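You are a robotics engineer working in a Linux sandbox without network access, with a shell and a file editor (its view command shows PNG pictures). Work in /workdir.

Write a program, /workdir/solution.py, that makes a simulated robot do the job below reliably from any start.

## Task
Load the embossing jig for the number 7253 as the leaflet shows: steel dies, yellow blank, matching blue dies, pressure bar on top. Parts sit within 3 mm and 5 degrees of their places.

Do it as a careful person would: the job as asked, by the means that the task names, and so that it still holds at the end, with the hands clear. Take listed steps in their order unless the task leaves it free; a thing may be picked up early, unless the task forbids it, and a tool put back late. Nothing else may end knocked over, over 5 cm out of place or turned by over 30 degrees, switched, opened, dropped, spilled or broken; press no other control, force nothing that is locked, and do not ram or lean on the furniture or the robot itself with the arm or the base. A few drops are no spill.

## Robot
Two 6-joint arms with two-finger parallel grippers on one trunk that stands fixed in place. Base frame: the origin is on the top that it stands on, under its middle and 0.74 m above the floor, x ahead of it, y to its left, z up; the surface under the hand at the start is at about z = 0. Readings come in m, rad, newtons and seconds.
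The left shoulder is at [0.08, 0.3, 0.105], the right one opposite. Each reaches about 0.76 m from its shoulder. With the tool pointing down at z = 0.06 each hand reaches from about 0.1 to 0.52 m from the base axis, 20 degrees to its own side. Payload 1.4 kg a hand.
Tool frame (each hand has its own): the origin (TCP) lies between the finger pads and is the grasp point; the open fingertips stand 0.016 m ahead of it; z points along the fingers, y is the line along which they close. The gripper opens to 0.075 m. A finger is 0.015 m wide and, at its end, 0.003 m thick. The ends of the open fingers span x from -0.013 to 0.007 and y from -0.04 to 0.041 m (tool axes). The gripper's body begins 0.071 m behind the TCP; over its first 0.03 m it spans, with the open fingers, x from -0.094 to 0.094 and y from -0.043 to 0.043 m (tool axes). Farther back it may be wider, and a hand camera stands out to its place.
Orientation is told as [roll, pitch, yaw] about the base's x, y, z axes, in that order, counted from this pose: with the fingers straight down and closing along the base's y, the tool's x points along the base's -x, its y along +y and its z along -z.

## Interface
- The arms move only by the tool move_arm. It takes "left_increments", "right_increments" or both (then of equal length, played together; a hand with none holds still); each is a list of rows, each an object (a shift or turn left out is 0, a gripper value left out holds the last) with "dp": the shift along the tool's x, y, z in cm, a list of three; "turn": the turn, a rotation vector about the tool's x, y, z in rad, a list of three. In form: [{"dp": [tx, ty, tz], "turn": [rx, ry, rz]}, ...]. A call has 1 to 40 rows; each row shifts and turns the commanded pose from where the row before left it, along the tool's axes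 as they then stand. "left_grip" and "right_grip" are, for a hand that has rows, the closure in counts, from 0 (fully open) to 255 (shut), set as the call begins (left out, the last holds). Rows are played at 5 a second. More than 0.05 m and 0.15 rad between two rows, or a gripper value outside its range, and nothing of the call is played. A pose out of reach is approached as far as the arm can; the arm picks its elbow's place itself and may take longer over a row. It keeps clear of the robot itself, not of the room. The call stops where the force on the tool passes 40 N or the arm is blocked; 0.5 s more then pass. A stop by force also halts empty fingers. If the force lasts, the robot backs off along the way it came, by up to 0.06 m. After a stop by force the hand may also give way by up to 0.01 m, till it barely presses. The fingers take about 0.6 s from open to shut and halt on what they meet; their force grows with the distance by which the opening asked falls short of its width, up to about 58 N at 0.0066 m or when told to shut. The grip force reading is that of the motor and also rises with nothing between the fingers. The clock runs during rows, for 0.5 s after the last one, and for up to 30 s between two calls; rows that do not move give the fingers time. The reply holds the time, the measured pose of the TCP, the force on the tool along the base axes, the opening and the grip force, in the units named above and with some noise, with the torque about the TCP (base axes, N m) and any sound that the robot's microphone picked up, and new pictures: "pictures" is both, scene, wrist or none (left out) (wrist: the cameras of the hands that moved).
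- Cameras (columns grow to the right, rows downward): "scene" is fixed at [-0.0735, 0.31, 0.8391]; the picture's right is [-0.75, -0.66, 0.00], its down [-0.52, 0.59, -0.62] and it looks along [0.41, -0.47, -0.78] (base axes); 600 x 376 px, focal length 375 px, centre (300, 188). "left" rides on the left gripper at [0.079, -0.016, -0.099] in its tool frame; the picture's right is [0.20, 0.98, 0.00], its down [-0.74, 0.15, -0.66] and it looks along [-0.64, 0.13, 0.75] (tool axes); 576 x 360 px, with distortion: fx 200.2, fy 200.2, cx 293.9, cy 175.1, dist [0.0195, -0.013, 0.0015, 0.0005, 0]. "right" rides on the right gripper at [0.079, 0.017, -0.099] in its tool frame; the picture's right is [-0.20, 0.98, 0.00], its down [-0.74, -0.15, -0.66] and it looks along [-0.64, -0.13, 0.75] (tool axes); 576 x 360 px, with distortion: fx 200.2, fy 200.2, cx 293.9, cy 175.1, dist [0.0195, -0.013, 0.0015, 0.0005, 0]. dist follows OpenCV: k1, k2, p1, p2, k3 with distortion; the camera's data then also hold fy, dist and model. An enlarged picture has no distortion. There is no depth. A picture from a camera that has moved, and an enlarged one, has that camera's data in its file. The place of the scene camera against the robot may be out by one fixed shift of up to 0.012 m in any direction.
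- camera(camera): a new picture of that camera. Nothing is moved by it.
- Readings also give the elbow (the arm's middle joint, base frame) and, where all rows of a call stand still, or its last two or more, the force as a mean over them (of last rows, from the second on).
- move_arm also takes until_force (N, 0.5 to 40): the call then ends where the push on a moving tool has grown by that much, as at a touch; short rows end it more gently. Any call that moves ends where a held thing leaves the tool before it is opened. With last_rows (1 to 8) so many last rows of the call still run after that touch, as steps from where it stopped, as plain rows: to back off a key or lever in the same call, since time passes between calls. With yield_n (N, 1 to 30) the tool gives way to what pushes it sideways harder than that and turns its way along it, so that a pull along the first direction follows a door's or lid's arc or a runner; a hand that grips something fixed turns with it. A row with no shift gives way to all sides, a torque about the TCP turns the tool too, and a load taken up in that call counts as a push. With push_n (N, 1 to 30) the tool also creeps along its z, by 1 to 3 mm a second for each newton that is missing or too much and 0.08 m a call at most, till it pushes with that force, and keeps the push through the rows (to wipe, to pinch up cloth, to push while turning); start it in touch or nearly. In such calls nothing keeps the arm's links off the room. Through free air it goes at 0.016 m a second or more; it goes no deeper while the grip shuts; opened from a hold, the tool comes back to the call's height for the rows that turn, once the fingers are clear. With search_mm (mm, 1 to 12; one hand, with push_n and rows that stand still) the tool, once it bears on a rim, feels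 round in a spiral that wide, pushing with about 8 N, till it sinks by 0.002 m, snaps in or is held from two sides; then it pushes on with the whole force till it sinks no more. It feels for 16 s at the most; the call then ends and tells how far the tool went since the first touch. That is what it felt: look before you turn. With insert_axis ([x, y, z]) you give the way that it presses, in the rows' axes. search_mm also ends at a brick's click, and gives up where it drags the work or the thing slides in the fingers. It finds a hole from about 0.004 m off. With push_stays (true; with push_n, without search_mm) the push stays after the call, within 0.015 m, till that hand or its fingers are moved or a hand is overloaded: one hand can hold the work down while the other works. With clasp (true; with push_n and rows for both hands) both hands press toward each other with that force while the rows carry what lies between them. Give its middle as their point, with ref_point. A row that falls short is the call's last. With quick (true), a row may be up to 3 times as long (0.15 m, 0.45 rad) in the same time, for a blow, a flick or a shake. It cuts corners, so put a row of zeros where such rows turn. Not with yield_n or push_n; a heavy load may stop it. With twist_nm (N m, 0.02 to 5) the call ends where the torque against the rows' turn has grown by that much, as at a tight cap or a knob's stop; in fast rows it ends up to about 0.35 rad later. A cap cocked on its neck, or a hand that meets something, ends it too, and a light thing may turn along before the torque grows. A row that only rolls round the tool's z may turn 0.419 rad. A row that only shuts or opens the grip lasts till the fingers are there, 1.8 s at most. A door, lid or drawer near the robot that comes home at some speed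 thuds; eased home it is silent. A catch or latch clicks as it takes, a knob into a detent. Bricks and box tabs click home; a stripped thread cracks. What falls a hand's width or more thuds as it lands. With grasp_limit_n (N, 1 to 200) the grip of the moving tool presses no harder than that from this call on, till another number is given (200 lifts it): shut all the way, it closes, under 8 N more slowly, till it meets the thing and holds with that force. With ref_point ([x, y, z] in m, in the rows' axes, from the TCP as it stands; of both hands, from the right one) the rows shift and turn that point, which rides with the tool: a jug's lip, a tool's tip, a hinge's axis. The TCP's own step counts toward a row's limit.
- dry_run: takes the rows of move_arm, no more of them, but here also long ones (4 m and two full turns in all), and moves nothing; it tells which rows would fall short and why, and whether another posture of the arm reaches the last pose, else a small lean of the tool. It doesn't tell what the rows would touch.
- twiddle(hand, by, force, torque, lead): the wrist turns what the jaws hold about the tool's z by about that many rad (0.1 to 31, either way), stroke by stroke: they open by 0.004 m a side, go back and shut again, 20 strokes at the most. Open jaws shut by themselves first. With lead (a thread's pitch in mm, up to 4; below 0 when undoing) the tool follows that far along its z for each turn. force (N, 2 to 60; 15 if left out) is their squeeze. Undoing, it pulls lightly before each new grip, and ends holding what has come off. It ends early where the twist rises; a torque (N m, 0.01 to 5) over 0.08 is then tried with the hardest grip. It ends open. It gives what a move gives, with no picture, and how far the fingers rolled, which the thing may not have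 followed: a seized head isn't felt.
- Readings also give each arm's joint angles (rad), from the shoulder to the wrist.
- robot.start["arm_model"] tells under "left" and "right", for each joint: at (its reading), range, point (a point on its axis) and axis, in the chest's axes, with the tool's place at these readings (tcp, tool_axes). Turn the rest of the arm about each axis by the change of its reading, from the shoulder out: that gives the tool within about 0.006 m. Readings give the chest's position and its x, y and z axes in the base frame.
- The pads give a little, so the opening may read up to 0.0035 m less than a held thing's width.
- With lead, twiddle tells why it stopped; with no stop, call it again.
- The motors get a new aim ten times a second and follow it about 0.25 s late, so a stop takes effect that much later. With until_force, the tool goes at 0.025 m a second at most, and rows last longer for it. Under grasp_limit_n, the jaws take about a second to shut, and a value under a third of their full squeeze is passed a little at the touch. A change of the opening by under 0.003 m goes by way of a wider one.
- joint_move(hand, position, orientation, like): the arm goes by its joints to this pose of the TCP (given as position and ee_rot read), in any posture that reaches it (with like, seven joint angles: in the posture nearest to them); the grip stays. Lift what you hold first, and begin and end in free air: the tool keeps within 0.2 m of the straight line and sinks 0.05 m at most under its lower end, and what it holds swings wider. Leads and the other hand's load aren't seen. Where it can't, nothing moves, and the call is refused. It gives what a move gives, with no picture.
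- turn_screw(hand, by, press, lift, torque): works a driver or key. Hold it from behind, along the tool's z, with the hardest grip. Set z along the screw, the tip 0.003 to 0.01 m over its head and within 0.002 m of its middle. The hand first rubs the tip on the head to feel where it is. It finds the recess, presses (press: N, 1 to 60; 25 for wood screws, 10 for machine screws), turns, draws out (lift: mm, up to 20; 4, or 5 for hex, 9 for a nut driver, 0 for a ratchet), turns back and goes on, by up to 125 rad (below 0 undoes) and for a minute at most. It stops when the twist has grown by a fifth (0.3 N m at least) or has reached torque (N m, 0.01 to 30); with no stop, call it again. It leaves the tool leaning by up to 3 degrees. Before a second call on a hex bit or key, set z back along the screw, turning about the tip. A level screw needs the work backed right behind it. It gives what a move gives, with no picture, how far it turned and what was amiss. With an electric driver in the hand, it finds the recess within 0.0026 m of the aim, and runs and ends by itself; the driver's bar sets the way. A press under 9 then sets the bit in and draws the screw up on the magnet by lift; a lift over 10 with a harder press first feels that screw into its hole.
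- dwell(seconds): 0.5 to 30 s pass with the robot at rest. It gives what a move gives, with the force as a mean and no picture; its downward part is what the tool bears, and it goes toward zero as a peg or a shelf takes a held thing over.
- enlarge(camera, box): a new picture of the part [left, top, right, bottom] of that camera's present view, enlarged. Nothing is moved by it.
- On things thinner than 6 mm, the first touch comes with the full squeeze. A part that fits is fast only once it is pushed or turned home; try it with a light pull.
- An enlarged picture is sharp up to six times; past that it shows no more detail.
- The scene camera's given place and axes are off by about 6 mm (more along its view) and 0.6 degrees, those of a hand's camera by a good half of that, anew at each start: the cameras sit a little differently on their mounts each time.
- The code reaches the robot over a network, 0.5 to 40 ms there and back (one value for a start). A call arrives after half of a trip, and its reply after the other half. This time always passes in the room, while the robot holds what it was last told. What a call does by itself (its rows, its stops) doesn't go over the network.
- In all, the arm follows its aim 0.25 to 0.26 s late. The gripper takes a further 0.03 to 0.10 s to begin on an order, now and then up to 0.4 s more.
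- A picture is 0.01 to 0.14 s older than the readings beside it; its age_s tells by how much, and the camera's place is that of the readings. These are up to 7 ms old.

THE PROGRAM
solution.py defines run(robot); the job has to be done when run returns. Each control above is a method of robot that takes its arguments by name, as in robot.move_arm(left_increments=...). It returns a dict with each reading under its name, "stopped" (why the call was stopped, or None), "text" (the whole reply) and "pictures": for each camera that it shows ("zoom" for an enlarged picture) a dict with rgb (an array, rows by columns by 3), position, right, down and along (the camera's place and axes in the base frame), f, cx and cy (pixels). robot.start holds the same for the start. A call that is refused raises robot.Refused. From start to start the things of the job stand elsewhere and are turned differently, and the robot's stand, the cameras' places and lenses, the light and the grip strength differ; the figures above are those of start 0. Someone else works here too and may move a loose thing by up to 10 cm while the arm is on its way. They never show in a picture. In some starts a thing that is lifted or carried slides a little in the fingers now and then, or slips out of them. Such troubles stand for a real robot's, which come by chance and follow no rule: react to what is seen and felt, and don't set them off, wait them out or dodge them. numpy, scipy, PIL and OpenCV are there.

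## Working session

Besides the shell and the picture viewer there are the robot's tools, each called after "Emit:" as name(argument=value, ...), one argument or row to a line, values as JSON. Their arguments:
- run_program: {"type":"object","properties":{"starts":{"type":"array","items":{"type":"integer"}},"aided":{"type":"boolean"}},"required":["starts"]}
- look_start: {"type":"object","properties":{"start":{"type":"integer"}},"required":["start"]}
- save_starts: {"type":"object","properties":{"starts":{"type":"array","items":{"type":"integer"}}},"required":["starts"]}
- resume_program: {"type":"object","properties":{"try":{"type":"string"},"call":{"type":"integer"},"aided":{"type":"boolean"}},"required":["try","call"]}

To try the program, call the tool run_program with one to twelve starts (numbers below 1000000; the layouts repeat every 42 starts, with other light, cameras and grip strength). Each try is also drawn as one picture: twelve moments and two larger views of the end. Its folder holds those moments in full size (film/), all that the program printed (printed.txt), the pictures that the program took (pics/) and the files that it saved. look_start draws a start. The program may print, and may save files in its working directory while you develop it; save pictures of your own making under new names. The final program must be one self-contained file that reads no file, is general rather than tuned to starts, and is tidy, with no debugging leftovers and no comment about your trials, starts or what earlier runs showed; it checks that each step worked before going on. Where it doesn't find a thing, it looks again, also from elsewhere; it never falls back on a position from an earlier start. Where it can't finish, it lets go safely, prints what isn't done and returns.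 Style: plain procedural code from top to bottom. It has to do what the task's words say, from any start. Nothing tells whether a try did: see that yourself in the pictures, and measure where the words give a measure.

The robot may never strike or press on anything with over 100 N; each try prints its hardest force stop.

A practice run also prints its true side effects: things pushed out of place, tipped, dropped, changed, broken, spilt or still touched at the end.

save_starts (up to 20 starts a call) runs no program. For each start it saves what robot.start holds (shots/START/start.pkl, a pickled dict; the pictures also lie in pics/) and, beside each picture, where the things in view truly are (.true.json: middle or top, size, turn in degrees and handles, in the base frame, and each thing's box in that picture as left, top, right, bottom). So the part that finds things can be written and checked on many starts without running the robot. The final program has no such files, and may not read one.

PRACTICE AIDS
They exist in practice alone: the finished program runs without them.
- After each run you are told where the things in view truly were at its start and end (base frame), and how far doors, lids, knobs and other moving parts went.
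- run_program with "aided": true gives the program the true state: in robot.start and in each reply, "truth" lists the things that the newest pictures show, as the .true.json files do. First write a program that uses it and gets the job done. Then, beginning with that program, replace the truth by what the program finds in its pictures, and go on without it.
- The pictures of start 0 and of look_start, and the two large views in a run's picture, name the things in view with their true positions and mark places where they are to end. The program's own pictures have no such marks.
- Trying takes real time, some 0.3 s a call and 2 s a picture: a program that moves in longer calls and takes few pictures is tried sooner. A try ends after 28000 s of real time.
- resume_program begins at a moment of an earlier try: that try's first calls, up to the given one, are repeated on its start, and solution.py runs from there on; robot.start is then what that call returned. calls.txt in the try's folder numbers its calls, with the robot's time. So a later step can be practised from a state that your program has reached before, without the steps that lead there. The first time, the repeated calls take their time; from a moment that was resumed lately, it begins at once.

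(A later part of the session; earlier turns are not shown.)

```bash
cd /workdir/dev; cat src/c_motion.py src/d_plan.py
```

```text
# ---------------------------------------------------------------- the robot's state

# The model holds for each arm six joint offsets, two rates of sag and a shift, then the jig's x, y and yaw.
ARM_GUESS = [0, -0.005, 0.008, 0, 0, 0, 0.015, -0.003, 0, 0, -0.003]
ARM_DOUBT = [0.012, 0.012, 0.015, 0.035, 0.035, 0.04, 0.006, 0.005, 0.003, 0.003, 0.003]


class Trouble(Exception):
    """A step has not worked."""


def read_pose(reading, hand):
    return pose(Rotation.from_euler('xyz', reading[hand + '_ee_rot']).as_matrix() @ DOWN, reading[hand + '_position'])


def first_model(start):
    """The first guess at the model and its covariance. At the start the fingertips are read about right."""
    mix = np.eye(25)
    for first, hand in zip((0, 11), HANDS):
        tool = read_pose(start, hand)
        mix[first + 8:first + 11, first:first + 8] = np.transpose(
            [(tool - true_pose(1e-5 * e, hand, joints_for(hand, tool)))[:3, 3] for e in np.eye(25)[first:first + 8]]) / 1e-5
    return mix @ (ARM_GUESS * 2 + [0, 0, 0]), mix @ np.diag(np.square(ARM_DOUBT * 2 + [1, 1, 3])) @ mix.T


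def new_bot(robot):
    """All that the program knows. traces holds the last known poses of the things that are missing."""
    start = robot.start
    bot = SimpleNamespace(robot=robot, reading=start, arms={}, lenses={}, things={}, traces={}, loaded={}, held=None,
                          tried=[], duds=[], floor=np.zeros(FLOOR.shape[:2], np.float32))
    bot.model, bot.doubt = first_model(start)
    for camera, picture in start['pictures'].items():
        bot.lenses[camera] = SimpleNamespace(pose=picture_pose(picture), f=picture['f'], cast=np.zeros(2),
                                             centre=np.array([picture['cx'], picture['cy']]),
                                             size=np.array(picture['rgb'].shape[1::-1]))
    for hand in HANDS:
        tool = read_pose(start, hand)
        bot.arms[hand] = SimpleNamespace(command=tool, side=np.zeros(6), trim=np.zeros(6), parked=False,
                                         mount=inverse(tool) @ bot.lenses[hand].pose)
    return bot


def forget(bot, name):
    bot.traces[name] = bot.things.pop(name)


def joint_errors(model, hand, joints):
    """How far the true joints are from their readings: fixed offsets, and the sag under the arm's weight."""
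    errors = model[11 * HANDS.index(hand):]
    forearm = FOREARM * np.sin(joints[1] + joints[2] - KINK)
    return errors[:6] + [0, errors[6] * (2 * UPPER_ARM * np.sin(joints[1]) + forearm), errors[7] * forearm, 0, 0, 0]


def arm_shift(model, hand):
    return model[11 * HANDS.index(hand):][8:11]


def true_pose(model, hand, joints):
    return shifted(forward(hand, joints + joint_errors(model, hand, joints)), arm_shift(model, hand))


def read_joints(bot, hand):
    return joints_for(hand, read_pose(bot.reading, hand))


def tool_pose(bot, hand):
    return true_pose(bot.model, hand, read_joints(bot, hand))


def motor_joints(bot, hand, tool):
    joints = joints_for(hand, shifted(tool, -arm_shift(bot.model, hand)))
    return joints - joint_errors(bot.model, hand, joints)


def radius_of(hand, frame):
    return np.linalg.norm(frame[:2, 3] - BASE[hand][:2])


def at_radius(hand, frame, radius):
    return shifted(frame, unit(np.r_[frame[:2, 3] - BASE[hand][:2], 0]) * (radius - radius_of(hand, frame)))


def leeway(bot, hand, tool):
    """The angle by which the joints, read and true, keep off their limits; below zero the pose is out of reach."""
    read, true = motor_joints(bot, hand, tool), joints_for(hand, at_radius(hand, tool, radius_of(hand, tool) + 0.003))
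    least = joints_for(hand, shifted(tool, -arm_shift(bot.model, hand)))[2] - LIMITS[2, 0]
    return min(least, np.min([read - LIMITS[:, 0], LIMITS[:, 1] - read]),
               np.min([true - LIMITS[:, 0], LIMITS[:, 1] - true]) + 0.035)


def opening(bot, hand):
    return bot.reading[hand + '_gripper_width']


def learn(bot, hand, name, found, z):
    """Corrects the model by the sight of a thing that lies level at height z; the jig also keeps its place.

    Returns the thing's pose under the corrected model.
    """
    joints, in_tool = read_joints(bot, hand), inverse(tool_pose(bot, hand)) @ found.pose

    def misfit(model):
        frame = true_pose(model, hand, joints) @ in_tool
        return np.r_[frame[:2, 3] - model[-3:-1], frame[2, 3] - z, -frame[1, 2], frame[0, 2],
                     wrap(yaw_of(frame) - model[-1])]

    used = list(range(6)) if name == 'jig' else [2, 3, 4]
    noise = (4 * found.error + np.diag(np.square([0.0013] * 3 + [0.006] * 3)))[np.ix_(used, used)]
    slopes = np.transpose([misfit(bot.model + 1e-5 * e) - misfit(bot.model) for e in np.eye(25)])[used] / 1e-5
    error = misfit(bot.model)[used]

    def surprise():
        return error @ np.linalg.solve(slopes @ bot.doubt @ slopes.T + noise, error)

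    if name == 'jig' and surprise() > 25:
        bot.doubt[-3:, -3:] += np.eye(3)
    if surprise() < 40:
        gain = bot.doubt @ slopes.T @ np.linalg.inv(slopes @ bot.doubt @ slopes.T + noise)
        bot.model, bot.doubt = bot.model - gain @ error, bot.doubt - gain @ slopes @ bot.doubt
        bot.doubt += np.diag(np.square(([0.0004] * 8 + [0.0001] * 3) * 2 + [0.0003, 0.0003, 0.001]))
    return tool_pose(bot, hand) @ in_tool


def look(bot, camera, points=None):
    """A new view from a camera: all that it sees, or enlarged so that it just shows these points."""
    lens = bot.lenses[camera]
    if camera in HANDS:
        lens.pose = tool_pose(bot, camera) @ bot.arms[camera].mount
    middle, half = lens.size / 2, lens.size / 2
    if points is not None:
        pixels = np.clip(project(lens, points), 0, lens.size)
        half = half * np.clip((np.ptp(pixels, axis=0) / lens.size).max(), 1 / 6, 1)
        middle = np.clip((pixels.min(0) + pixels.max(0)) / 2, half, lens.size - half)
    box = [int(value) for value in np.round([*(middle - half), *(middle + half)])]
    view = make_view(bot.robot.enlarge(camera=camera, box=box)['pictures']['zoom'], lens.pose, lens.cast)
    view.clear[:3], view.clear[-3:], view.clear[:, :3], view.clear[:, -3:] = 0, 0, 0, 0
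    if camera in HANDS:
        cover_hand(view, tool_pose(bot, camera), opening(bot, camera))
    return view


# ---------------------------------------------------------------- moving

def between(start, goal, step, angle):
    """Poses along the straight way to the goal, the goal included."""
    shift, turn = goal[:3, 3] - start[:3, 3], turn_of(inverse(start) @ goal)
    count = max(1, int(np.ceil(max(np.linalg.norm(shift) / step, np.linalg.norm(turn) / angle))))
    return [pose(start[:3, :3] @ rotation(turn * s), start[:3, 3] + shift * s) for s in np.arange(1, count + 1) / count]


def row_to(start, goal):
    step = inverse(start) @ goal
    return {'dp': (100 * step[:3, 3]).tolist(), 'turn': turn_of(step).tolist()}


def play(bot, hand, rows, width=None, **options):
    if width is not None:
        options[hand + '_grip'] = int(round(255 * (1 - np.clip(width, 0, OPEN) / OPEN)))
    bot.arms[hand].parked = False
    for first in range(0, len(rows), 40):
        bot.reading = bot.robot.move_arm(**{hand + '_increments': rows[first:first + 40]}, **options)
        if bot.reading['stopped']:
            bot.arms[hand].command = read_pose(bot.reading, hand)
            raise Trouble(f"the {hand} arm was stopped: {bot.reading['stopped']}")


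def move(bot, hand, goals, width=None, step=0.03, rest=1, free=True):
    """Takes the tool through the goals, leading each joint by its friction. In free air it learns what else lags."""
    arm, here, last, rows = bot.arms[hand], tool_pose(bot, hand), read_joints(bot, hand), []
    for goal in goals:
        for frame in between(here, goal, step, 0.12):
            wanted = motor_joints(bot, hand, frame)
            arm.side, last = np.clip(arm.side + (wanted - last) / 0.0015, -1, 1), wanted
            for command in between(arm.command, forward(hand, wanted + arm.trim + FRICTION * arm.side), 0.045, 0.145):
                rows.append(row_to(arm.command, command))
                arm.command = command
        here = goal
    play(bot, hand, rows + [{}] * rest, width)
    if free:
        if distance(tool_pose(bot, hand), here) > 0.025:
            arm.command, arm.trim = read_pose(bot.reading, hand), np.zeros(6)
            raise Trouble(f'the {hand} arm has not got to its goal')
        arm.trim = np.clip(arm.trim + 0.7 * (last - read_joints(bot, hand)), -0.04, 0.04)


def lower(bot, hand, goal, step, up=(0, 0, 1)):
    """Comes down on a line through the goal step by step, so that friction keeps each joint on one side."""
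    height = max(tool_pose(bot, hand)[2, 3] - goal[2, 3], 0)
    for rest in np.linspace(height, 0, int(np.ceil(height / step)) + 1)[1:]:
        if tool_pose(bot, hand)[2, 3] - goal[2, 3] > rest + 0.0005:
            move(bot, hand, [shifted(goal, np.multiply(up, rest / up[2]))], step=0.012)


def sink(bot, hand, goal):
    """Goes down toward the goal until it is there or rests on something, pressing only lightly."""
    lead = 0.008
    while lead < 0.015:
        height = tool_pose(bot, hand)[2, 3] - goal[2, 3]
        if height < 0.002:
            return
        move(bot, hand, [raised(goal, max(height - lead, 0.007 - lead))], step=0.003, rest=2, free=False)
        if tool_pose(bot, hand)[2, 3] - goal[2, 3] > height - 0.0015:
            lead += 0.005


def lift(bot, hand, height):
    """Raises the hand, straight up as far as the arm reaches."""
    here = tool_pose(bot, hand)
    move(bot, hand, [within_reach(bot, hand, raised(here, height * s)) for s in (0.1, 0.4, 0.7, 1)], step=0.008)


def grip(bot, hand, width, **options):
    play(bot, hand, [{}] * 5, width, **options)


# ---------------------------------------------------------------- keeping clear

CELL = 0.004
FLOOR = ground((0.4, 0), (0.6, 1.0), CELL, 0)
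GRIPPER = np.array([*product(np.linspace(-0.094, 0.03, 9), np.linspace(-0.045, 0.045, 7), [-0.071]),
                    *product((0.048, 0.064, 0.08, 0.096), np.linspace(-0.034, 0.034, 5), [-0.083])])
WRIST_MOTOR = np.array([*product((-0.1, -0.065), (-0.03, 0, 0.03), (-0.03, 0.03))])


def cells(points):
    return np.clip(np.round((points[..., :2] - FLOOR[0, 0, :2]) / CELL).astype(np.int32), 0,
                   np.array(FLOOR.shape[1::-1], np.int32) - 1)


def stamp(heights, points, height):
    area = cv2.fillConvexPoly(np.zeros(heights.shape, np.uint8), cv2.convexHull(cells(points)), 1) > 0
    heights[area] = np.maximum(heights[area], height)


def map_floor(bot, views):
    """The heights of all that is not part of the job: low things, the white leaflet, the wall behind the table."""
    table, white = (np.max([cv2.morphologyEx(np.uint8(overhead(view, view.maps[colour], FLOOR) > 0.5),
                                             cv2.MORPH_OPEN, disc(least)) for view in views], 0)
                    for colour, least in (('table', 7), ('white', 1)))
    for name, frame in bot.things.items():
        stamp(table, apply(frame, corners(name, 0.014)), 1)
    other = cv2.morphologyEx(1 - table, cv2.MORPH_OPEN, disc(5))
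    sheet = cv2.morphologyEx(other & white, cv2.MORPH_CLOSE, disc(13)) & other & (FLOOR[..., 0] > 0.2)
    sheet = cv2.dilate(cv2.morphologyEx(sheet, cv2.MORPH_OPEN, disc(23)), disc(61)) & other
    depth = CELL * cv2.distanceTransform(cv2.morphologyEx(sheet, cv2.MORPH_OPEN, disc(15)), cv2.DIST_L2, 3)
    bot.floor = np.float32(np.maximum(0.028 * other, np.minimum(3 * depth, 0.27)))
    labels = cv2.connectedComponents(table)[1]
    top = np.zeros(table.shape)
    stamp(top, FLOOR[labels == 1 + np.bincount(labels.ravel())[1:].argmax()], 1)
    bot.floor[np.maximum.accumulate(top, axis=1) > top] = 1
    for place, radius, height in ((BASE['left'], 0.04, 0.15), (BASE['right'], 0.04, 0.15), (np.zeros(3), 0.03, 0.6)):
        bot.floor[np.linalg.norm(FLOOR[..., :2] - place[:2], axis=2) < radius] = height


def obstacles(bot, without, margin):
    """A map of the heights of all things but these, each widened by the margin."""
    heights = bot.floor.copy()
    frames = {name: frame for name, frame in bot.things.items() if name not in without}
    if 'jig' in frames:
        frames.update({name: frames['jig'] @ seat for name, seat in bot.loaded.items()})
        for x, y, radius, _, top in PINS:
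            stamp(heights, apply(frames['jig'], np.c_[rectangle(radius, radius) + [x, y], np.zeros(4)]), FEET + top)
    for name, frame in frames.items():
        box = apply(frame, corners(name))
        stamp(heights, box, box[:, 2].max() + RELIEF)
    return cv2.dilate(heights, disc(2 * round(margin / CELL) + 1))


def hand_points(hand, tool, width):
    """Points on the fingers, the gripper's body, the camera and the motor that stands out from the wrist."""
    sections = [(0.013, -0.006, 0.003, 0.003), (0.0, -0.013, 0.009, 0.007), (-0.02, -0.02, 0.015, 0.014),
                (-0.045, -0.035, 0.022, 0.025)]
    fingers = [(x, side * (width / 2 + y), z) for z, back, front, thick in sections
               for side in (-1, 1) for x in (back, (back + front) / 2, front) for y in (0, thick)]
    wrist = forward(hand, joints_for(hand, tool) * [1, 1, 1, 1, 0, 0])
    return np.vstack([apply(tool, fingers), apply(tool, GRIPPER), apply(wrist, WRIST_MOTOR - TOOL)])


def part_points(name):
    width, length, _ = SIZE[kind_of(name)]
    return np.vstack([*ground((0, 0), (width / 2, length / 2), min(width / 4, 0.009), 0), corners(name)])


def value_at(image, points):
    at = cells(points)
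    return image[at[..., 1], at[..., 0]]


def clearance(heights, points):
    return (points[:, 2] - value_at(heights, points)).min()


def within_reach(bot, hand, frame):
    """The pose, drawn toward the arm's base as far as it takes."""
    for pull in np.arange(0, 0.2, 0.005):
        nearer = at_radius(hand, frame, radius_of(hand, frame) - pull)
        if leeway(bot, hand, nearer) > 0.03:
            return nearer
    return frame


def levelled(tool, held):
    """The tool's pose, tilted so that the part that it holds is level."""
    up = (tool @ held)[:3, 2]
    return pose(rotation(unit(np.cross(up, [0, 0, 1])) * np.arccos(np.clip(up[2], -1, 1))) @ tool[:3, :3], tool[:3, 3])


def upper_hull(values):
    hull = []
    for i, value in enumerate(values):
        while len(hull) > 1 and ((values[hull[-1]] - values[hull[-2]]) * (i - hull[-2])
                                 <= (value - values[hull[-2]]) * (hull[-1] - hull[-2])):
            hull.pop()
        hull.append(i)
    return np.interp(np.arange(len(values)), hull, values[hull])


def by_joints(hand, first, last):
    count = 2 + int(np.max(abs(last - first) * [25, 25, 25, 15, 15, 10]))
    return [forward(hand, first + s * (last - first)) for s in np.linspace(0, 1, count)]


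def route(bot, hand, start, goal, width, name=None, held=None):
    """Poses that take the hand, and a part held level, over the obstacles and no higher; None if there is no way."""
< truncated lines 325-366 >

def way_to(bot, hand, goal, width):
    """The route from where the hand is, with what it holds. A parked arm turns toward the goal before it reaches out."""
    load = (bot.held.name, bot.held.pose) if bot.held and bot.held.hand == hand else ()
    lead = [tool_pose(bot, hand)]
    if bot.arms[hand].parked:
        lead = by_joints(hand, joints_for(hand, lead[0]), drawn_in(joints_for(hand, goal)[0]))
    path = route(bot, hand, lead[-1], goal, max(opening(bot, hand), width or 0), *load)
    return path and lead[:-1] + path


def travel(bot, hand, goal, width=None):
    path = way_to(bot, hand, goal, width)
    if path is None:
        raise Trouble(f'the {hand} arm has no clear way')
    bot.arms[hand].trim = np.clip(bot.arms[hand].trim, -0.015, 0.015)
    move(bot, hand, thinned(path, 0.016 if bot.held else 0.022), width, step=0.04)


def swing_to(bot, hand, joints):
    """Goes to a posture high above all things by way of the joints; an empty hand opens."""
    start, width = read_joints(bot, hand), None if bot.held and bot.held.hand == hand else OPEN
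    path = [start + s * (joints - start) for s in np.linspace(0, 1, 2 + int(8 * abs(joints - start).max()))]
    move(bot, hand, [true_pose(bot.model, hand, q) for q in path[1:]], width, step=0.04, rest=2)


def rise(bot, hand):
    """Draws the hand in and lifts it above all things."""
    if tool_pose(bot, hand)[2, 3] < 0.2 or radius_of(hand, tool_pose(bot, hand)) > 0.3:
        travel(bot, hand, forward(hand, drawn_in(*read_joints(bot, hand)[[0, 5]])))


def park(bot, hand):
    """Takes a hand out of the other one's way and view."""
    if not bot.arms[hand].parked:
        rise(bot, hand)
        swing_to(bot, hand, drawn_in(1.1 * SIDE[hand]))
        bot.arms[hand].parked = True


def other_hand(hand):
    return HANDS[1 - HANDS.index(hand)]


# ---------------------------------------------------------------- choosing grasps and places

FINGERTIP, FINGERTIP_RADIUS, HOVER, FAR = np.array([-0.002, 0, 0.009]), 0.007, 0.016, 0.63


@lru_cache(None)
def grasps(kind, face):
    """The ways to hold a part that has this face up: the tool's pose in the part's frame and how wide it opens.

    The blank is held off its middle, so that the camera sees its end, and the bar tilted so that it sees a hole.
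    A snug grasp opens less, for narrow places; a shallow one takes the blank from the bare table.
    """
    foot, (width, length, height) = stance(kind, face)
    die, shifts, found = kind in DIES, {'blank': [0.05], 'bar': [-0.004]}.get(kind, [0, 0.018]), []
    for quarter, pitch, lean, skew, shift, snug, shallow in product(
            (1, 3, 0, 2) if die else (1, 3), (0, 10, -10, 20, -20, 28, 35, -35, 40, 44), (0, 6, -6, 12, -12),
            (0, 15, -15, 30, -30) if die else (0,), shifts, (0, 1), (0, 1) if kind == 'blank' else (0,)):
        across, aside = quarter % 2 == 1, shift - shifts[0]
        if (not across and (skew or aside or lean)) or ((snug or shallow) and (skew or lean)):
            continue
        span = width / np.cos(np.radians(skew)) + 0.02 * np.tan(np.radians(abs(skew))) if across else length
        wide, slant = min(span + (0.009 if snug else 0.013 if lean else 0.02), OPEN), np.sin(np.radians(abs(lean)))
        low = max(0.003, 0.0005 + slant * wide / 2, height / 2 - FINGERTIP_RADIUS) + 0.003 * snug
        if kind == 'blank':
            low = -0.001 if shallow else -0.005 - slant * span / 2
        heading = rz(quarter * np.pi / 2)
        axes = heading @ rz(np.radians(skew)) @ rx(np.radians(lean)) @ ry(-np.radians(pitch)) @ DOWN
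        tool = foot @ pose(axes, heading @ [-shift, 0, low + FINGERTIP_RADIUS] - axes @ FINGERTIP)
        cost = ((pitch + 2) / 18) ** 2 + abs(lean) / 3 + abs(skew) / 6 + aside / 0.005 + 7 * snug
        cost += (0 if across else 2) + (kind == 'bar') * 3 * ramp(pitch, 10, -10)
        found.append(SimpleNamespace(cost=cost, tool=tool, wide=wide, span=width if across else length, up=foot[:3, 2],
                                     shallow=shallow,
                                     square=face == 3 and not (skew or aside or (lean and kind != 'blank'))))
    return found


def laying(name, held):
    """(cost, pose as it is let go, pose at rest) for putting a held part down with its top as far up as can be.

    A die that was found on its side is tilted till it falls flat; one found upside down is stood on its side.
    """
    for cost, face, slack in ((0, 3, 0.87), (15, 1, 0.28), (15, -1, 0.28), (30, -3, 0.3), (30, 2, 0.1), (30, -2, 0.1)):
        rest = inverse(stance(name, face)[0])
        tool = rest @ inverse(held)
        pitch = np.arctan2(tool[2, 0], -tool[2, 2])
        excess = pitch - np.clip(pitch, -0.72, 0.72)
        if abs(tool[2, 1]) < 0.4 and abs(excess) < slack:
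            tilted = tool @ pose(ry(-excess)) @ held
            box = apply(tilted, corners(name))
            return cost + 8 * abs(excess) * (1 + 4 * (face != 3)), shifted(tilted, -np.r_[box.mean(0)[:2], box[:, 2].min()]), rest
    return 60, np.eye(4), np.eye(4)


def tops_for(name):
    """The heights at which a part passes the tops of posts or pins on its way down."""
    return {'bar': [POST_TOP], 'blank': [POST_TOP, PIN_TOP]}.get(name, [PIN_TOP])


def in_jig(name, slot, held):
    """The tool's pose in the jig's frame that seats the part. The blank goes in with the fingertips level."""
    if name == 'blank':
        lean = np.arctan2(held[1, 2], held[1, 0])
        lean = lean - np.pi * round(lean / np.pi)
        slot = raised(slot, SIZE['blank'][0] / 2 * abs(np.sin(lean))) @ pose(ry(lean))
    return slot @ inverse(held)


def slot_for(bot, hand, name, held, spare=0.04):
    """(cost, slot) for the best way to put a part that is held so into the jig, or None."""
    options = []
    for slot in slots(name):
        seated = in_jig(name, slot, held)
        if abs(seated[0 if kind_of(name) in DIES else 1, 1]) < 0.97 or seated[2, 2] > -np.cos(0.53):
            continue
        tool = bot.things['jig'] @ seated
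        room = min(leeway(bot, hand, raised(tool, up)) for up in (0, tops_for(name)[0] - slot[2, 3] + HOVER))
        if room > spare and clearance(bot.floor, hand_points(hand, tool, 0.04)) > 0.005:
            options.append((0.1 / room + 2 * ramp(radius_of(hand, tool), 0.2, 0.12), slot))
    return min(options, key=lambda option: option[0], default=None)


def pick_cost(bot, hand, name, frame, grasp, heights):
    """What it costs to take a part at this pose with this grasp, or None where that can't be done."""
    tool = frame @ grasp.tool
    room = leeway(bot, hand, tool)
    if room < 0.025 or leeway(bot, hand, raised(tool, 0.022)) < 0.015:
        return None
    if name == 'blank' and grasp.shallow != (apply(frame, grasp.tool[:3, 3] * [1, 1, 0])[2] < 0.007):
        return None
    points = hand_points(hand, tool, grasp.wide)
    overlap = np.maximum(value_at(heights, points) - points[:, 2] - 0.002 * (points[:, 2] < 0.02), 0)
    if overlap.max() > 0.03:
        return None
    used = sum(name == other and hand == arm and grasp is tried for other, arm, tried in bot.tried)
    return (grasp.cost + 0.05 / room + 2 * ramp(radius_of(hand, tool), 0.2, 0.12) + 3 * used
            + (20 + 500 * overlap.max() + 200 * overlap.sum() if overlap.any() else 0))


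def direct_grasps(bot, name):
    """(cost, hand, grasp, slot) for the grasps with which a hand can put the part into the jig."""
    found = []
    for hand, grasp in product(HANDS, grasps(kind_of(name), 3)):
        place = slot_for(bot, hand, name, inverse(grasp.tool)) if grasp.square else None
        if place:
            found.append((place[0], hand, grasp, place[1]))
    return found


def resting_places(bot, hand, name, held):
    """Free places on the table for a held part, best first by how well it can be taken from there to the jig."""
    wide, near = obstacles(bot, [name], 0.022), obstacles(bot, [name], 0.004)
    _, tilted, rest = laying(name, held)
    onward = direct_grasps(bot, name) if face_up(rest) == 3 else [
        (laying(name, inverse(grasp.tool))[0], arm, grasp, None)
        for arm, grasp in product(HANDS, grasps(kind_of(name), face_up(rest)))]
    onward.sort(key=lambda way: way[0] + way[2].cost)
    onward = [way for arm in HANDS for way in [way for way in onward if way[1] == arm][:6]]
    footprint, hold, places = part_points(name), tilted @ inverse(held), []
    for x, y, yaw in product(np.arange(0.14, 0.58, 0.03), np.arange(-0.6, 0.61, 0.03), np.arange(12) * np.pi / 6):
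        frame = lying(x, y, 0, yaw)
        tool = frame @ hold
        if not 0.2 < radius_of(hand, frame) < 0.56 or clearance(wide, apply(frame, footprint)) < 0:
            continue
        if leeway(bot, hand, raised(tool, 0.04)) < 0.06 or leeway(bot, hand, tool) < 0.06:
            continue
        if clearance(near, hand_points(hand, raised(tool, 0.004), 0.06)) < 0:
            continue
        costs = [(cost, pick_cost(bot, arm, name, frame @ rest, grasp, near)) for cost, arm, grasp, _ in onward
                 if radius_of(arm, frame) < 0.58]
        cost = min([a + b for a, b in costs if b is not None], default=90)
        places.append((cost + 3 * distance(frame, bot.things[name]) + 2 * distance(frame, bot.things['jig']), frame))
    return [frame for _, frame in sorted(places, key=lambda place: place[0])]


def over_slot(bot, name, slot, held, height=None):
    """The tool's pose that holds the part over its slot at a height in the jig's frame, or clear of the pins."""
    height = tops_for(name)[0] + HOVER if height is None else height
    return raised(bot.things['jig'] @ in_jig(name, slot, held), height - slot[2, 3])


def viewpoint(bot, hand, name, grasp):
    """A pose above a grasp from which the camera sees the whole part."""
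    tool = raised(bot.things[name] @ grasp.tool, 0.04 if kind_of(name) in DIES else 0.07)
    if kind_of(name) not in DIES:
        ahead = unit(tool[:3, 0] * [1, 1, 0])
        beyond = apply(inverse(tool) @ bot.things[name], corners(name))[:, 0].max() - 0.04
        tool = shifted(tool, ahead * max(beyond, 0) / (ahead @ tool[:3, 0]))
    gap = clearance(obstacles(bot, [], 0.008), hand_points(hand, tool, grasp.wide))
    return within_reach(bot, hand, raised(tool, np.clip(0.01 - gap, 0, 0.04)))


def choose_grasp(bot, name):
    """(hand, grasp) to take a part straight on to the jig if that is easy, else by way of the table; or None."""
    frame, heights, options = bot.things[name], obstacles(bot, [name], 0.004), []
    direct = {(hand, id(grasp)): (cost, slot) for cost, hand, grasp, slot in direct_grasps(bot, name)}
    for hand, grasp in product(HANDS, grasps(kind_of(name), face_up(frame))):
        cost = pick_cost(bot, hand, name, frame, grasp, heights) if radius_of(hand, frame) < 0.75 else None
        if cost is not None:
            detour = (40 if name == 'blank' else 6) + laying(name, inverse(grasp.tool))[0]
            onward, slot = direct.get((hand, id(grasp)), (detour, None))
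            options.append((cost + onward, hand, grasp, slot))
    for _, hand, grasp, slot in sorted(options, key=lambda option: option[0])[:40]:
        tool, held = frame @ grasp.tool, inverse(grasp.tool)
        above = within_reach(bot, hand, raised(tool, 0.04))
        if slot is not None and not route(bot, hand, above, over_slot(bot, name, slot, held), grasp.span, name, held):
            continue
        path = way_to(bot, hand, viewpoint(bot, hand, name, grasp), grasp.wide)
        if path:
            park(bot, other_hand(hand))
            if clear_of_robot(bot, hand, path + [tool]):
                return hand, grasp
    return None


def pushing(hand, point, roll, tilt):
    """The pose of a tool that leans out from the arm's base, with its shut fingertips low and through this point."""
    axes = rz(np.arctan2(*(point - BASE[hand])[1::-1])) @ ry(-tilt) @ rz(roll) @ DOWN
    return pose(axes, point - axes @ [0, 0, 0.016 - (point[2] - 0.006) / np.cos(tilt)])


def stroke_for(bot, hand, touch, way, length, back, heights):
    """The tool's poses for a push that begins a little way back from the point of touch, or None."""
    for tilt, roll in product(np.arange(0.1, 1.1, 0.03), (1.5, -1.5)):
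        first = pushing(hand, touch - back * way, roll, tilt)
        if leeway(bot, hand, at_radius(hand, raised(first, 0.02), radius_of(hand, first) + 0.004)) > 0.04:
            stroke = [pushing(hand, touch + s * way, roll, tilt) for s in np.arange(-back, length + 0.004, 0.008)]
            points = np.vstack([hand_points(hand, tool, 0) for tool in stroke[::2] + stroke[-1:]])
            points[points[:, 2] > 0.018, 2] -= 0.005
            if clearance(heights, points) > 0 and all(leeway(bot, hand, tool) > 0.04 for tool in stroke):
                return stroke
    return None


def pushes_from(bot, hand, name, frame, heights):
    """(shift, stroke) for the pushes on a long side of a die, aimed a little ahead of its middle."""
    foot, width = foot_of(name, frame), stance(name, face_up(frame))[1][0]
    for side, slant, length in product((-1, 1), np.radians([0, 15, -15, 30, -30]), (0.03, 0.06)):
        way = foot[:3, :3] @ [-side * np.cos(slant), np.sin(slant), 0]
        swept = np.vstack([apply(frame, part_points(name)) + s * length * way for s in np.linspace(0.2, 1, 9)])
        if value_at(heights, swept).max() == 0 and radius_of(hand, shifted(frame, length * way)) < max(FAR, radius_of(hand, frame)):
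            touch = apply(foot, [side * (width / 2 + 0.006), -0.75 * width * np.tan(slant), 0.012])
            back = 0.012 + 0.016 * max(side * foot[:3, 0] @ unit(touch - BASE[hand]), 0)
            stroke = stroke_for(bot, hand, touch, way, length, back, heights)
            if stroke:
                yield length * way, stroke


def choose_push(bot, name):
    """(hand, stroke, shift) for the first of the pushes that take a die to where it is easy to grasp, or None."""
    start, heights = bot.things[name], obstacles(bot, [name], 0.004)
    hand = min(HANDS, key=lambda hand: radius_of(hand, start))
    plain, wide = [way for way in grasps(kind_of(name), face_up(start)) if way.cost < 5], obstacles(bot, [name], 0.01)
    queue, seen = [(0, 0, start, None)], []
    while queue and len(seen) < 30:
        _, count, frame, first = queue.pop(int(np.argmin([entry[0] for entry in queue])))
        if any(distance(frame, other) < 0.012 for other in seen):
            continue
        seen.append(frame)
        if first and any((pick_cost(bot, hand, name, frame, grasp, wide) or 99) < 12 for grasp in plain):
            return first
        for shift, stroke in pushes_from(bot, hand, name, frame, heights):
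            moved = shifted(frame, shift)
            if first or way_to(bot, hand, within_reach(bot, hand, raised(stroke[0], 0.03)), 0):
                queue.append((abs(radius_of(hand, moved) - 0.4) + 0.02 * count, count + 1, moved,
                              first or (hand, stroke, shift)))
    return None
```

```bash
cd /workdir/dev; cat src/e_job.py
```

```text
# ---------------------------------------------------------------- looking round

ON_TABLE = [0.03, 0.03, 0.008, 0.02, 0.02, 0.3]
ANYHOW = [0.03, 0.03, 0.03, 0.08, 0.08, 0.3]
FALLEN = [0.02, 0.02, 0.02, 0.08, 0.08, 0.08]
TUMBLED = [0.03, 0.03, 0.02, 0.25, 0.25, 0.3]
# Rounds of a search: the side to which the hand is swung, the turns of the arm's base, the hand's pitch.
ROUNDS = [(1, (1.2, 0.65, 0.1, -0.45), -0.3), (-1, (0.6, 0.1, -0.4, -0.9), -0.5), (1, (1.6, 0.9, 0.35, -0.2), -0.6)]


def rest_height(name):
    return {'jig': FEET, 'blank': BATTEN}.get(name, 0.0)


def lookout(base, side, shoulder=-0.35, pitch=-0.3):
    """A high posture with the hand swung to one side so that its camera looks down."""
    return np.array([base, shoulder, np.pi + pitch - shoulder - 1.45, 1.45, -0.62 * side, 1.57 * side])


def find_mount(bot, hand):
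    """Corrects the camera's place on the hand by where it sees the two fingertips."""
    arm, rays = bot.arms[hand], {}
    for base in (0.0, 0.4, -0.3, 0.7, 0.2, -0.5, 0.55):
        swing_to(bot, hand, lookout(base * SIDE[hand], SIDE[hand]))
        tips = {side: np.array([0.006, side * (opening(bot, hand) / 2 + 0.002), 0.013]) for side in (-1, 1)}
        tool = tool_pose(bot, hand)
        view = look(bot, hand, apply(tool, [tips[-1] - [0, 0.025, 0], tips[1] + [0, 0.025, 0]]))
        for side, tip in tips.items():
            ray = fingertip(view, apply(tool, tip))
            if ray is not None:
                rays[side] = np.eye(3) - np.outer(*[arm.mount[:3, :3] @ ray] * 2)
        if len(rays) == 2:
            place = np.linalg.solve(sum(rays.values()), sum(rays[side] @ tips[side] for side in rays))
            if np.linalg.norm(place - arm.mount[:3, 3]) < 0.016:
                arm.mount = pose(arm.mount[:3, :3], place)
                return
            rays = {}
    print(f'The {hand} camera has not seen its fingertips; its place is taken as given.')


def screens_for(bot, name):
    """The parts that may stand between a camera and this thing."""
    screens = {other: frame for other, frame in bot.things.items() if other not in (name, 'jig')}
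    if name != 'jig' and 'jig' in bot.things:
        screens.update({other: bot.things['jig'] @ seat for other, seat in bot.loaded.items() if other != name})
    return {other: frame for other, frame in screens.items()
            if name not in bot.things or distance(frame, bot.things[name]) < 0.3}


def fit_thing(bot, views, name, guess, spread, doubt, pinned=False):
    return fit(views, name, guess, spread, doubt, bot.loaded if name == 'jig' else {}, screens_for(bot, name), pinned)


def fit_around(bot, views, name, guess, spread, doubt, rings=2):
    """Fits from the guess and, as long as the fit is poor, from places ever farther round it."""
    fits = []
    for x, y in sorted(product(range(-rings, rings + 1), repeat=2), key=np.linalg.norm):
        fits.append(fit_thing(bot, views, name, guess @ pose(place=[x * doubt, y * doubt, 0]), spread, doubt))
        if fits[-1].quality > 0.62:
            break
    return max(fits, key=lambda found: found.quality)


def laid_down(view, name, frame):
    """A pose seen from afar, moved along the line of sight to the height at which the thing lies."""
    foot, z = foot_of(name, frame)[:3, 3], rest_height(name)
    ray = foot + [0, 0, stance(name, face_up(frame))[1][2]] - view.pose[:3, 3]
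    return settled(name, shifted(frame, ray * (z - foot[2]) / ray[2]), z)


def identify(view, kind, spot):
    """The name of the die that lies near a spot and its fit, or None twice."""
    _, name, guess = best_match(view, [f'{kind} {digit}' for digit in NUMBER], pose(place=spot), 0.03, range(0, 360, 8))
    agreement, name, guess = read_digit(view, kind, fit([view], name, guess, ON_TABLE, 0.005).pose)
    found = fit([view], name, guess, ON_TABLE, 0.003) if agreement > 0.65 else None
    return (name, found) if found and found.quality > 0.4 else (None, None)


def is_level(name, frame, slack=1):
    """Whether a part at this pose lies level, with any face up, on the table or on its batten."""
    foot = foot_of(name, frame)
    return tilt_of(foot) < 0.06 * slack and foot[2, 3] < rest_height(name) + 0.008 * slack


def shows(view, name, found):
    """Whether a fit is that of this part. A die must show its digit the right way round, or none if it is hidden."""
    kind, side = kind_of(name), facing(name, apply(inverse(found.pose), view.pose[:3, 3]))
    if kind not in DIES:
        return found.quality > 0.5
    agreement, seen, frame = read_digit(view, kind, found.pose)
    if side == 0 or (side, kind) == (-1, 'steel'):
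        return found.quality > 0.55 and agreement < 0.45
    return found.quality > 0.42 and agreement > (0.65 if face_up(frame) == 3 else 0.55) and seen == name and np.allclose(frame, found.pose)


def fit_tumbled(bot, view, name, guess):
    """The pose of a part, fitted from a level guess that is turned and tilted this way and that, or None."""
    top, die = pose(place=[0, 0, SIZE[kind_of(name)][2]]), kind_of(name) in DIES
    guesses = [guess @ top @ pose(rx(pitch) @ ry(roll) @ rz(flip)) @ inverse(top)
               for pitch in ((0, -0.4, 0.4) if die else (0, -0.12, 0.12, -0.25, 0.25))
               for roll in ((0,) if name == 'bar' else (0, -0.5, 0.5)) for flip in ((0, np.pi) if die else (0,))]
    guesses, spread = (guesses, TUMBLED) if face_up(guess) == 3 else (flips(name, guess), FALLEN)
    fits = [fit_thing(bot, [view], name, frame, spread, 0.006) for frame in guesses]
    for rough in sorted(fits, key=lambda found: -found.quality)[:4]:
        found = fit_thing(bot, [view], name, rough.pose, spread, 0.004)
        if shows(view, name, found) and foot_of(name, found.pose)[2, 3] > -0.02:
            return found.pose
    return None


def search_near(bot, camera, name, place, reach):
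    """Looks round a place for a part that may have fallen over, lean on something or lie on top of it."""
    kind, (x, y), wide = kind_of(name), place[:2], reach + SIZE[kind_of(name)][1] / 2
    view = look(bot, camera, np.array(list(product((x - wide, x + wide), (y - wide, y + wide), (0.02,)))))
    others = {other: frame for other, frame in screens_for(bot, name).items() if kind_of(other) == kind}
    turns, close = range(0, 360, 8) if kind in DIES else range(0, 180, 3), None
    for face, heights in [(3, (0, 0.018)), (3, (0.036, 0.055))] + [(1, (0, 0.02)), (-3, (0, 0.02)), (2, (0,))] * (kind in DIES):
        guess = max((best_match(view, [name], lying(x, y, z, 0) @ inverse(stance(name, face)[0]), reach, turns, others)
                     for z in heights), key=lambda match: match[0])[2]
        if close is None or not visible(close, apply(guess, corners(name, 0.008)), {}).all():
            close = look(bot, camera, apply(guess, corners(name, 0.025)))
        frame = fit_tumbled(bot, close, name, guess)
        if frame is not None:
            far = distance(close.pose, frame) > 0.3
            bot.things[name] = laid_down(close, name, frame) if far and is_level(name, frame, 2) else frame
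            return


def scan(bot, camera, wanted):
    """Looks for those of the wanted things that are missing in what one camera sees now; returns that view."""
    wide = look(bot, camera)
    for name in wanted:
        if name != 'jig' and name in bot.traces and name not in bot.things:
            if visible(wide, apply(bot.traces[name], corners(name)), {}).mean() > 0.5:
                search_near(bot, camera, name, bot.traces[name][:3, 3], 0.1)
    missing = [name for name in wanted if name not in bot.things]
    for name in [name for name in missing if name in ('jig', 'blank', 'bar')]:
        fits, close = [], None
        for guess in long_guesses(wide, name, rest_height(name)):
            if close is None or distance(guess, fits[-1].pose) > 0.03:
                close = look(bot, camera, apply(guess, corners(name, 0.025)))
            fits.append(fit_thing(bot, [close], name, guess, ANYHOW, 0.012))
        best = max(fits, key=lambda found: found.quality, default=None)
        if best and best.quality > 0.6:
            bot.things[name] = laid_down(wide, name, best.pose)
    for kind in sorted({kind_of(name) for name in missing} & set(DIES)):
        for spot in die_spots(wide, kind):
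            known = [frame[:3, 3] for name, frame in bot.things.items() if kind_of(name) in DIES]
            if any(np.linalg.norm(place[:2] - spot[:2]) < 0.035 for place in known) or is_dud(bot, spot):
                continue
            close = look(bot, camera, spot + np.array(list(product((-0.055, 0.055), (-0.055, 0.055), (0.01,)))))
            name, found = identify(close, kind, spot)
            if name and name not in bot.loaded:
                bot.things[name] = laid_down(close, name, found.pose)
            else:
                bot.duds.append(spot)
                for name in missing:
                    if kind_of(name) == kind and name in bot.traces and name not in bot.things:
                        search_near(bot, camera, name, spot, 0.025)
            if all(name in bot.things for name in missing if kind_of(name) == kind):
                break
    return wide


def is_dud(bot, spot):
    """Whether a spot is on the robot or has twice been looked at in vain."""
    on_robot = np.linalg.norm(spot) < 0.06 or (spot[0] < 0.1 and 0.17 < abs(spot[1]) < 0.43)
    return on_robot or sum(np.linalg.norm(dud - spot) < 0.025 for dud in bot.duds) > 1


def sweep(bot, wanted, thorough=False):
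    """Looks over the table from above, hand after hand, and with the scene camera; returns the hands' views."""
    views = []
    for side, bases, pitch in ROUNDS:
        bot.duds = []
        for hand in HANDS:
            park(bot, other_hand(hand))
            rise(bot, hand)
            for base in bases:
                swing_to(bot, hand, lookout(base * SIDE[hand], side * SIDE[hand], pitch=pitch))
                views.append(scan(bot, hand, wanted))
                if not thorough and all(name in bot.things for name in wanted):
                    return views
        if not all(name in bot.things for name in wanted):
            scan(bot, 'scene', wanted)
        if all(name in bot.things for name in wanted):
            break
    return views


def find(bot, name):
    for camera in [hand for hand in HANDS if not bot.arms[hand].parked] + ['scene']:
        if name not in bot.things:
            scan(bot, camera, [name])
    if name not in bot.things:
        sweep(bot, [name])
    if name not in bot.things:
        raise Trouble(f'the {name} is nowhere to be seen')


def calibrate(bot, hand):
    """Learns the arm's joint errors from views of the jig out of several high postures."""
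    for side, shoulder in ((1, -0.45), (1, 0.15), (-1, 0.0), (-1, -0.45)):
        options = []
        for base, pitch, tilt in product(np.arange(-1.0, 1.3, 0.1), (-0.25, -0.45, -0.65), (0.35, 0.6, 0.85)):
            joints = lookout(base * SIDE[hand], side * SIDE[hand], shoulder, pitch)
            joints[4] = np.sign(joints[4]) * tilt
            tool = forward(hand, joints)
            seen = apply(inverse(tool @ bot.arms[hand].mount), bot.things['jig'][:3, 3])
            if tool[2, 3] > 0.3 and np.linalg.norm(tool[:2, 3]) > 0.17:
                options.append((np.linalg.norm(unit(seen) - [0, -0.33, 0.94]) + 0.5 * seen[2], tuple(joints)))
        swing_to(bot, hand, np.array(min(options)[1]))
        wide = look(bot, hand)
        guesses = [guess for guess in long_guesses(wide, 'jig', FEET) if np.cos(yaw_of(guess) - yaw_of(bot.things['jig'])) > 0]
        guess = min(guesses, key=lambda frame: distance(frame, bot.things['jig']), default=bot.things['jig'])
        close = look(bot, hand, apply(guess, corners('jig', 0.025)))
        found = fit_around(bot, [close], 'jig', best_match(close, ['jig'], guess, 0.04, range(-8, 9, 2))[2], ANYHOW, 0.012, 1)
        if found.quality > 0.6:
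            bot.things['jig'] = learn(bot, hand, 'jig', found, FEET)
    park(bot, hand)


def survey(bot):
    """Finds the jig, calibrates both arms on it, then finds the parts and maps all else."""
    for hand in HANDS:
        rise(bot, hand)
        find_mount(bot, hand)
        park(bot, hand)
    find(bot, 'jig')
    for hand in HANDS:
        calibrate(bot, hand)
    map_floor(bot, sweep(bot, ORDER, thorough=True))
    return True
```

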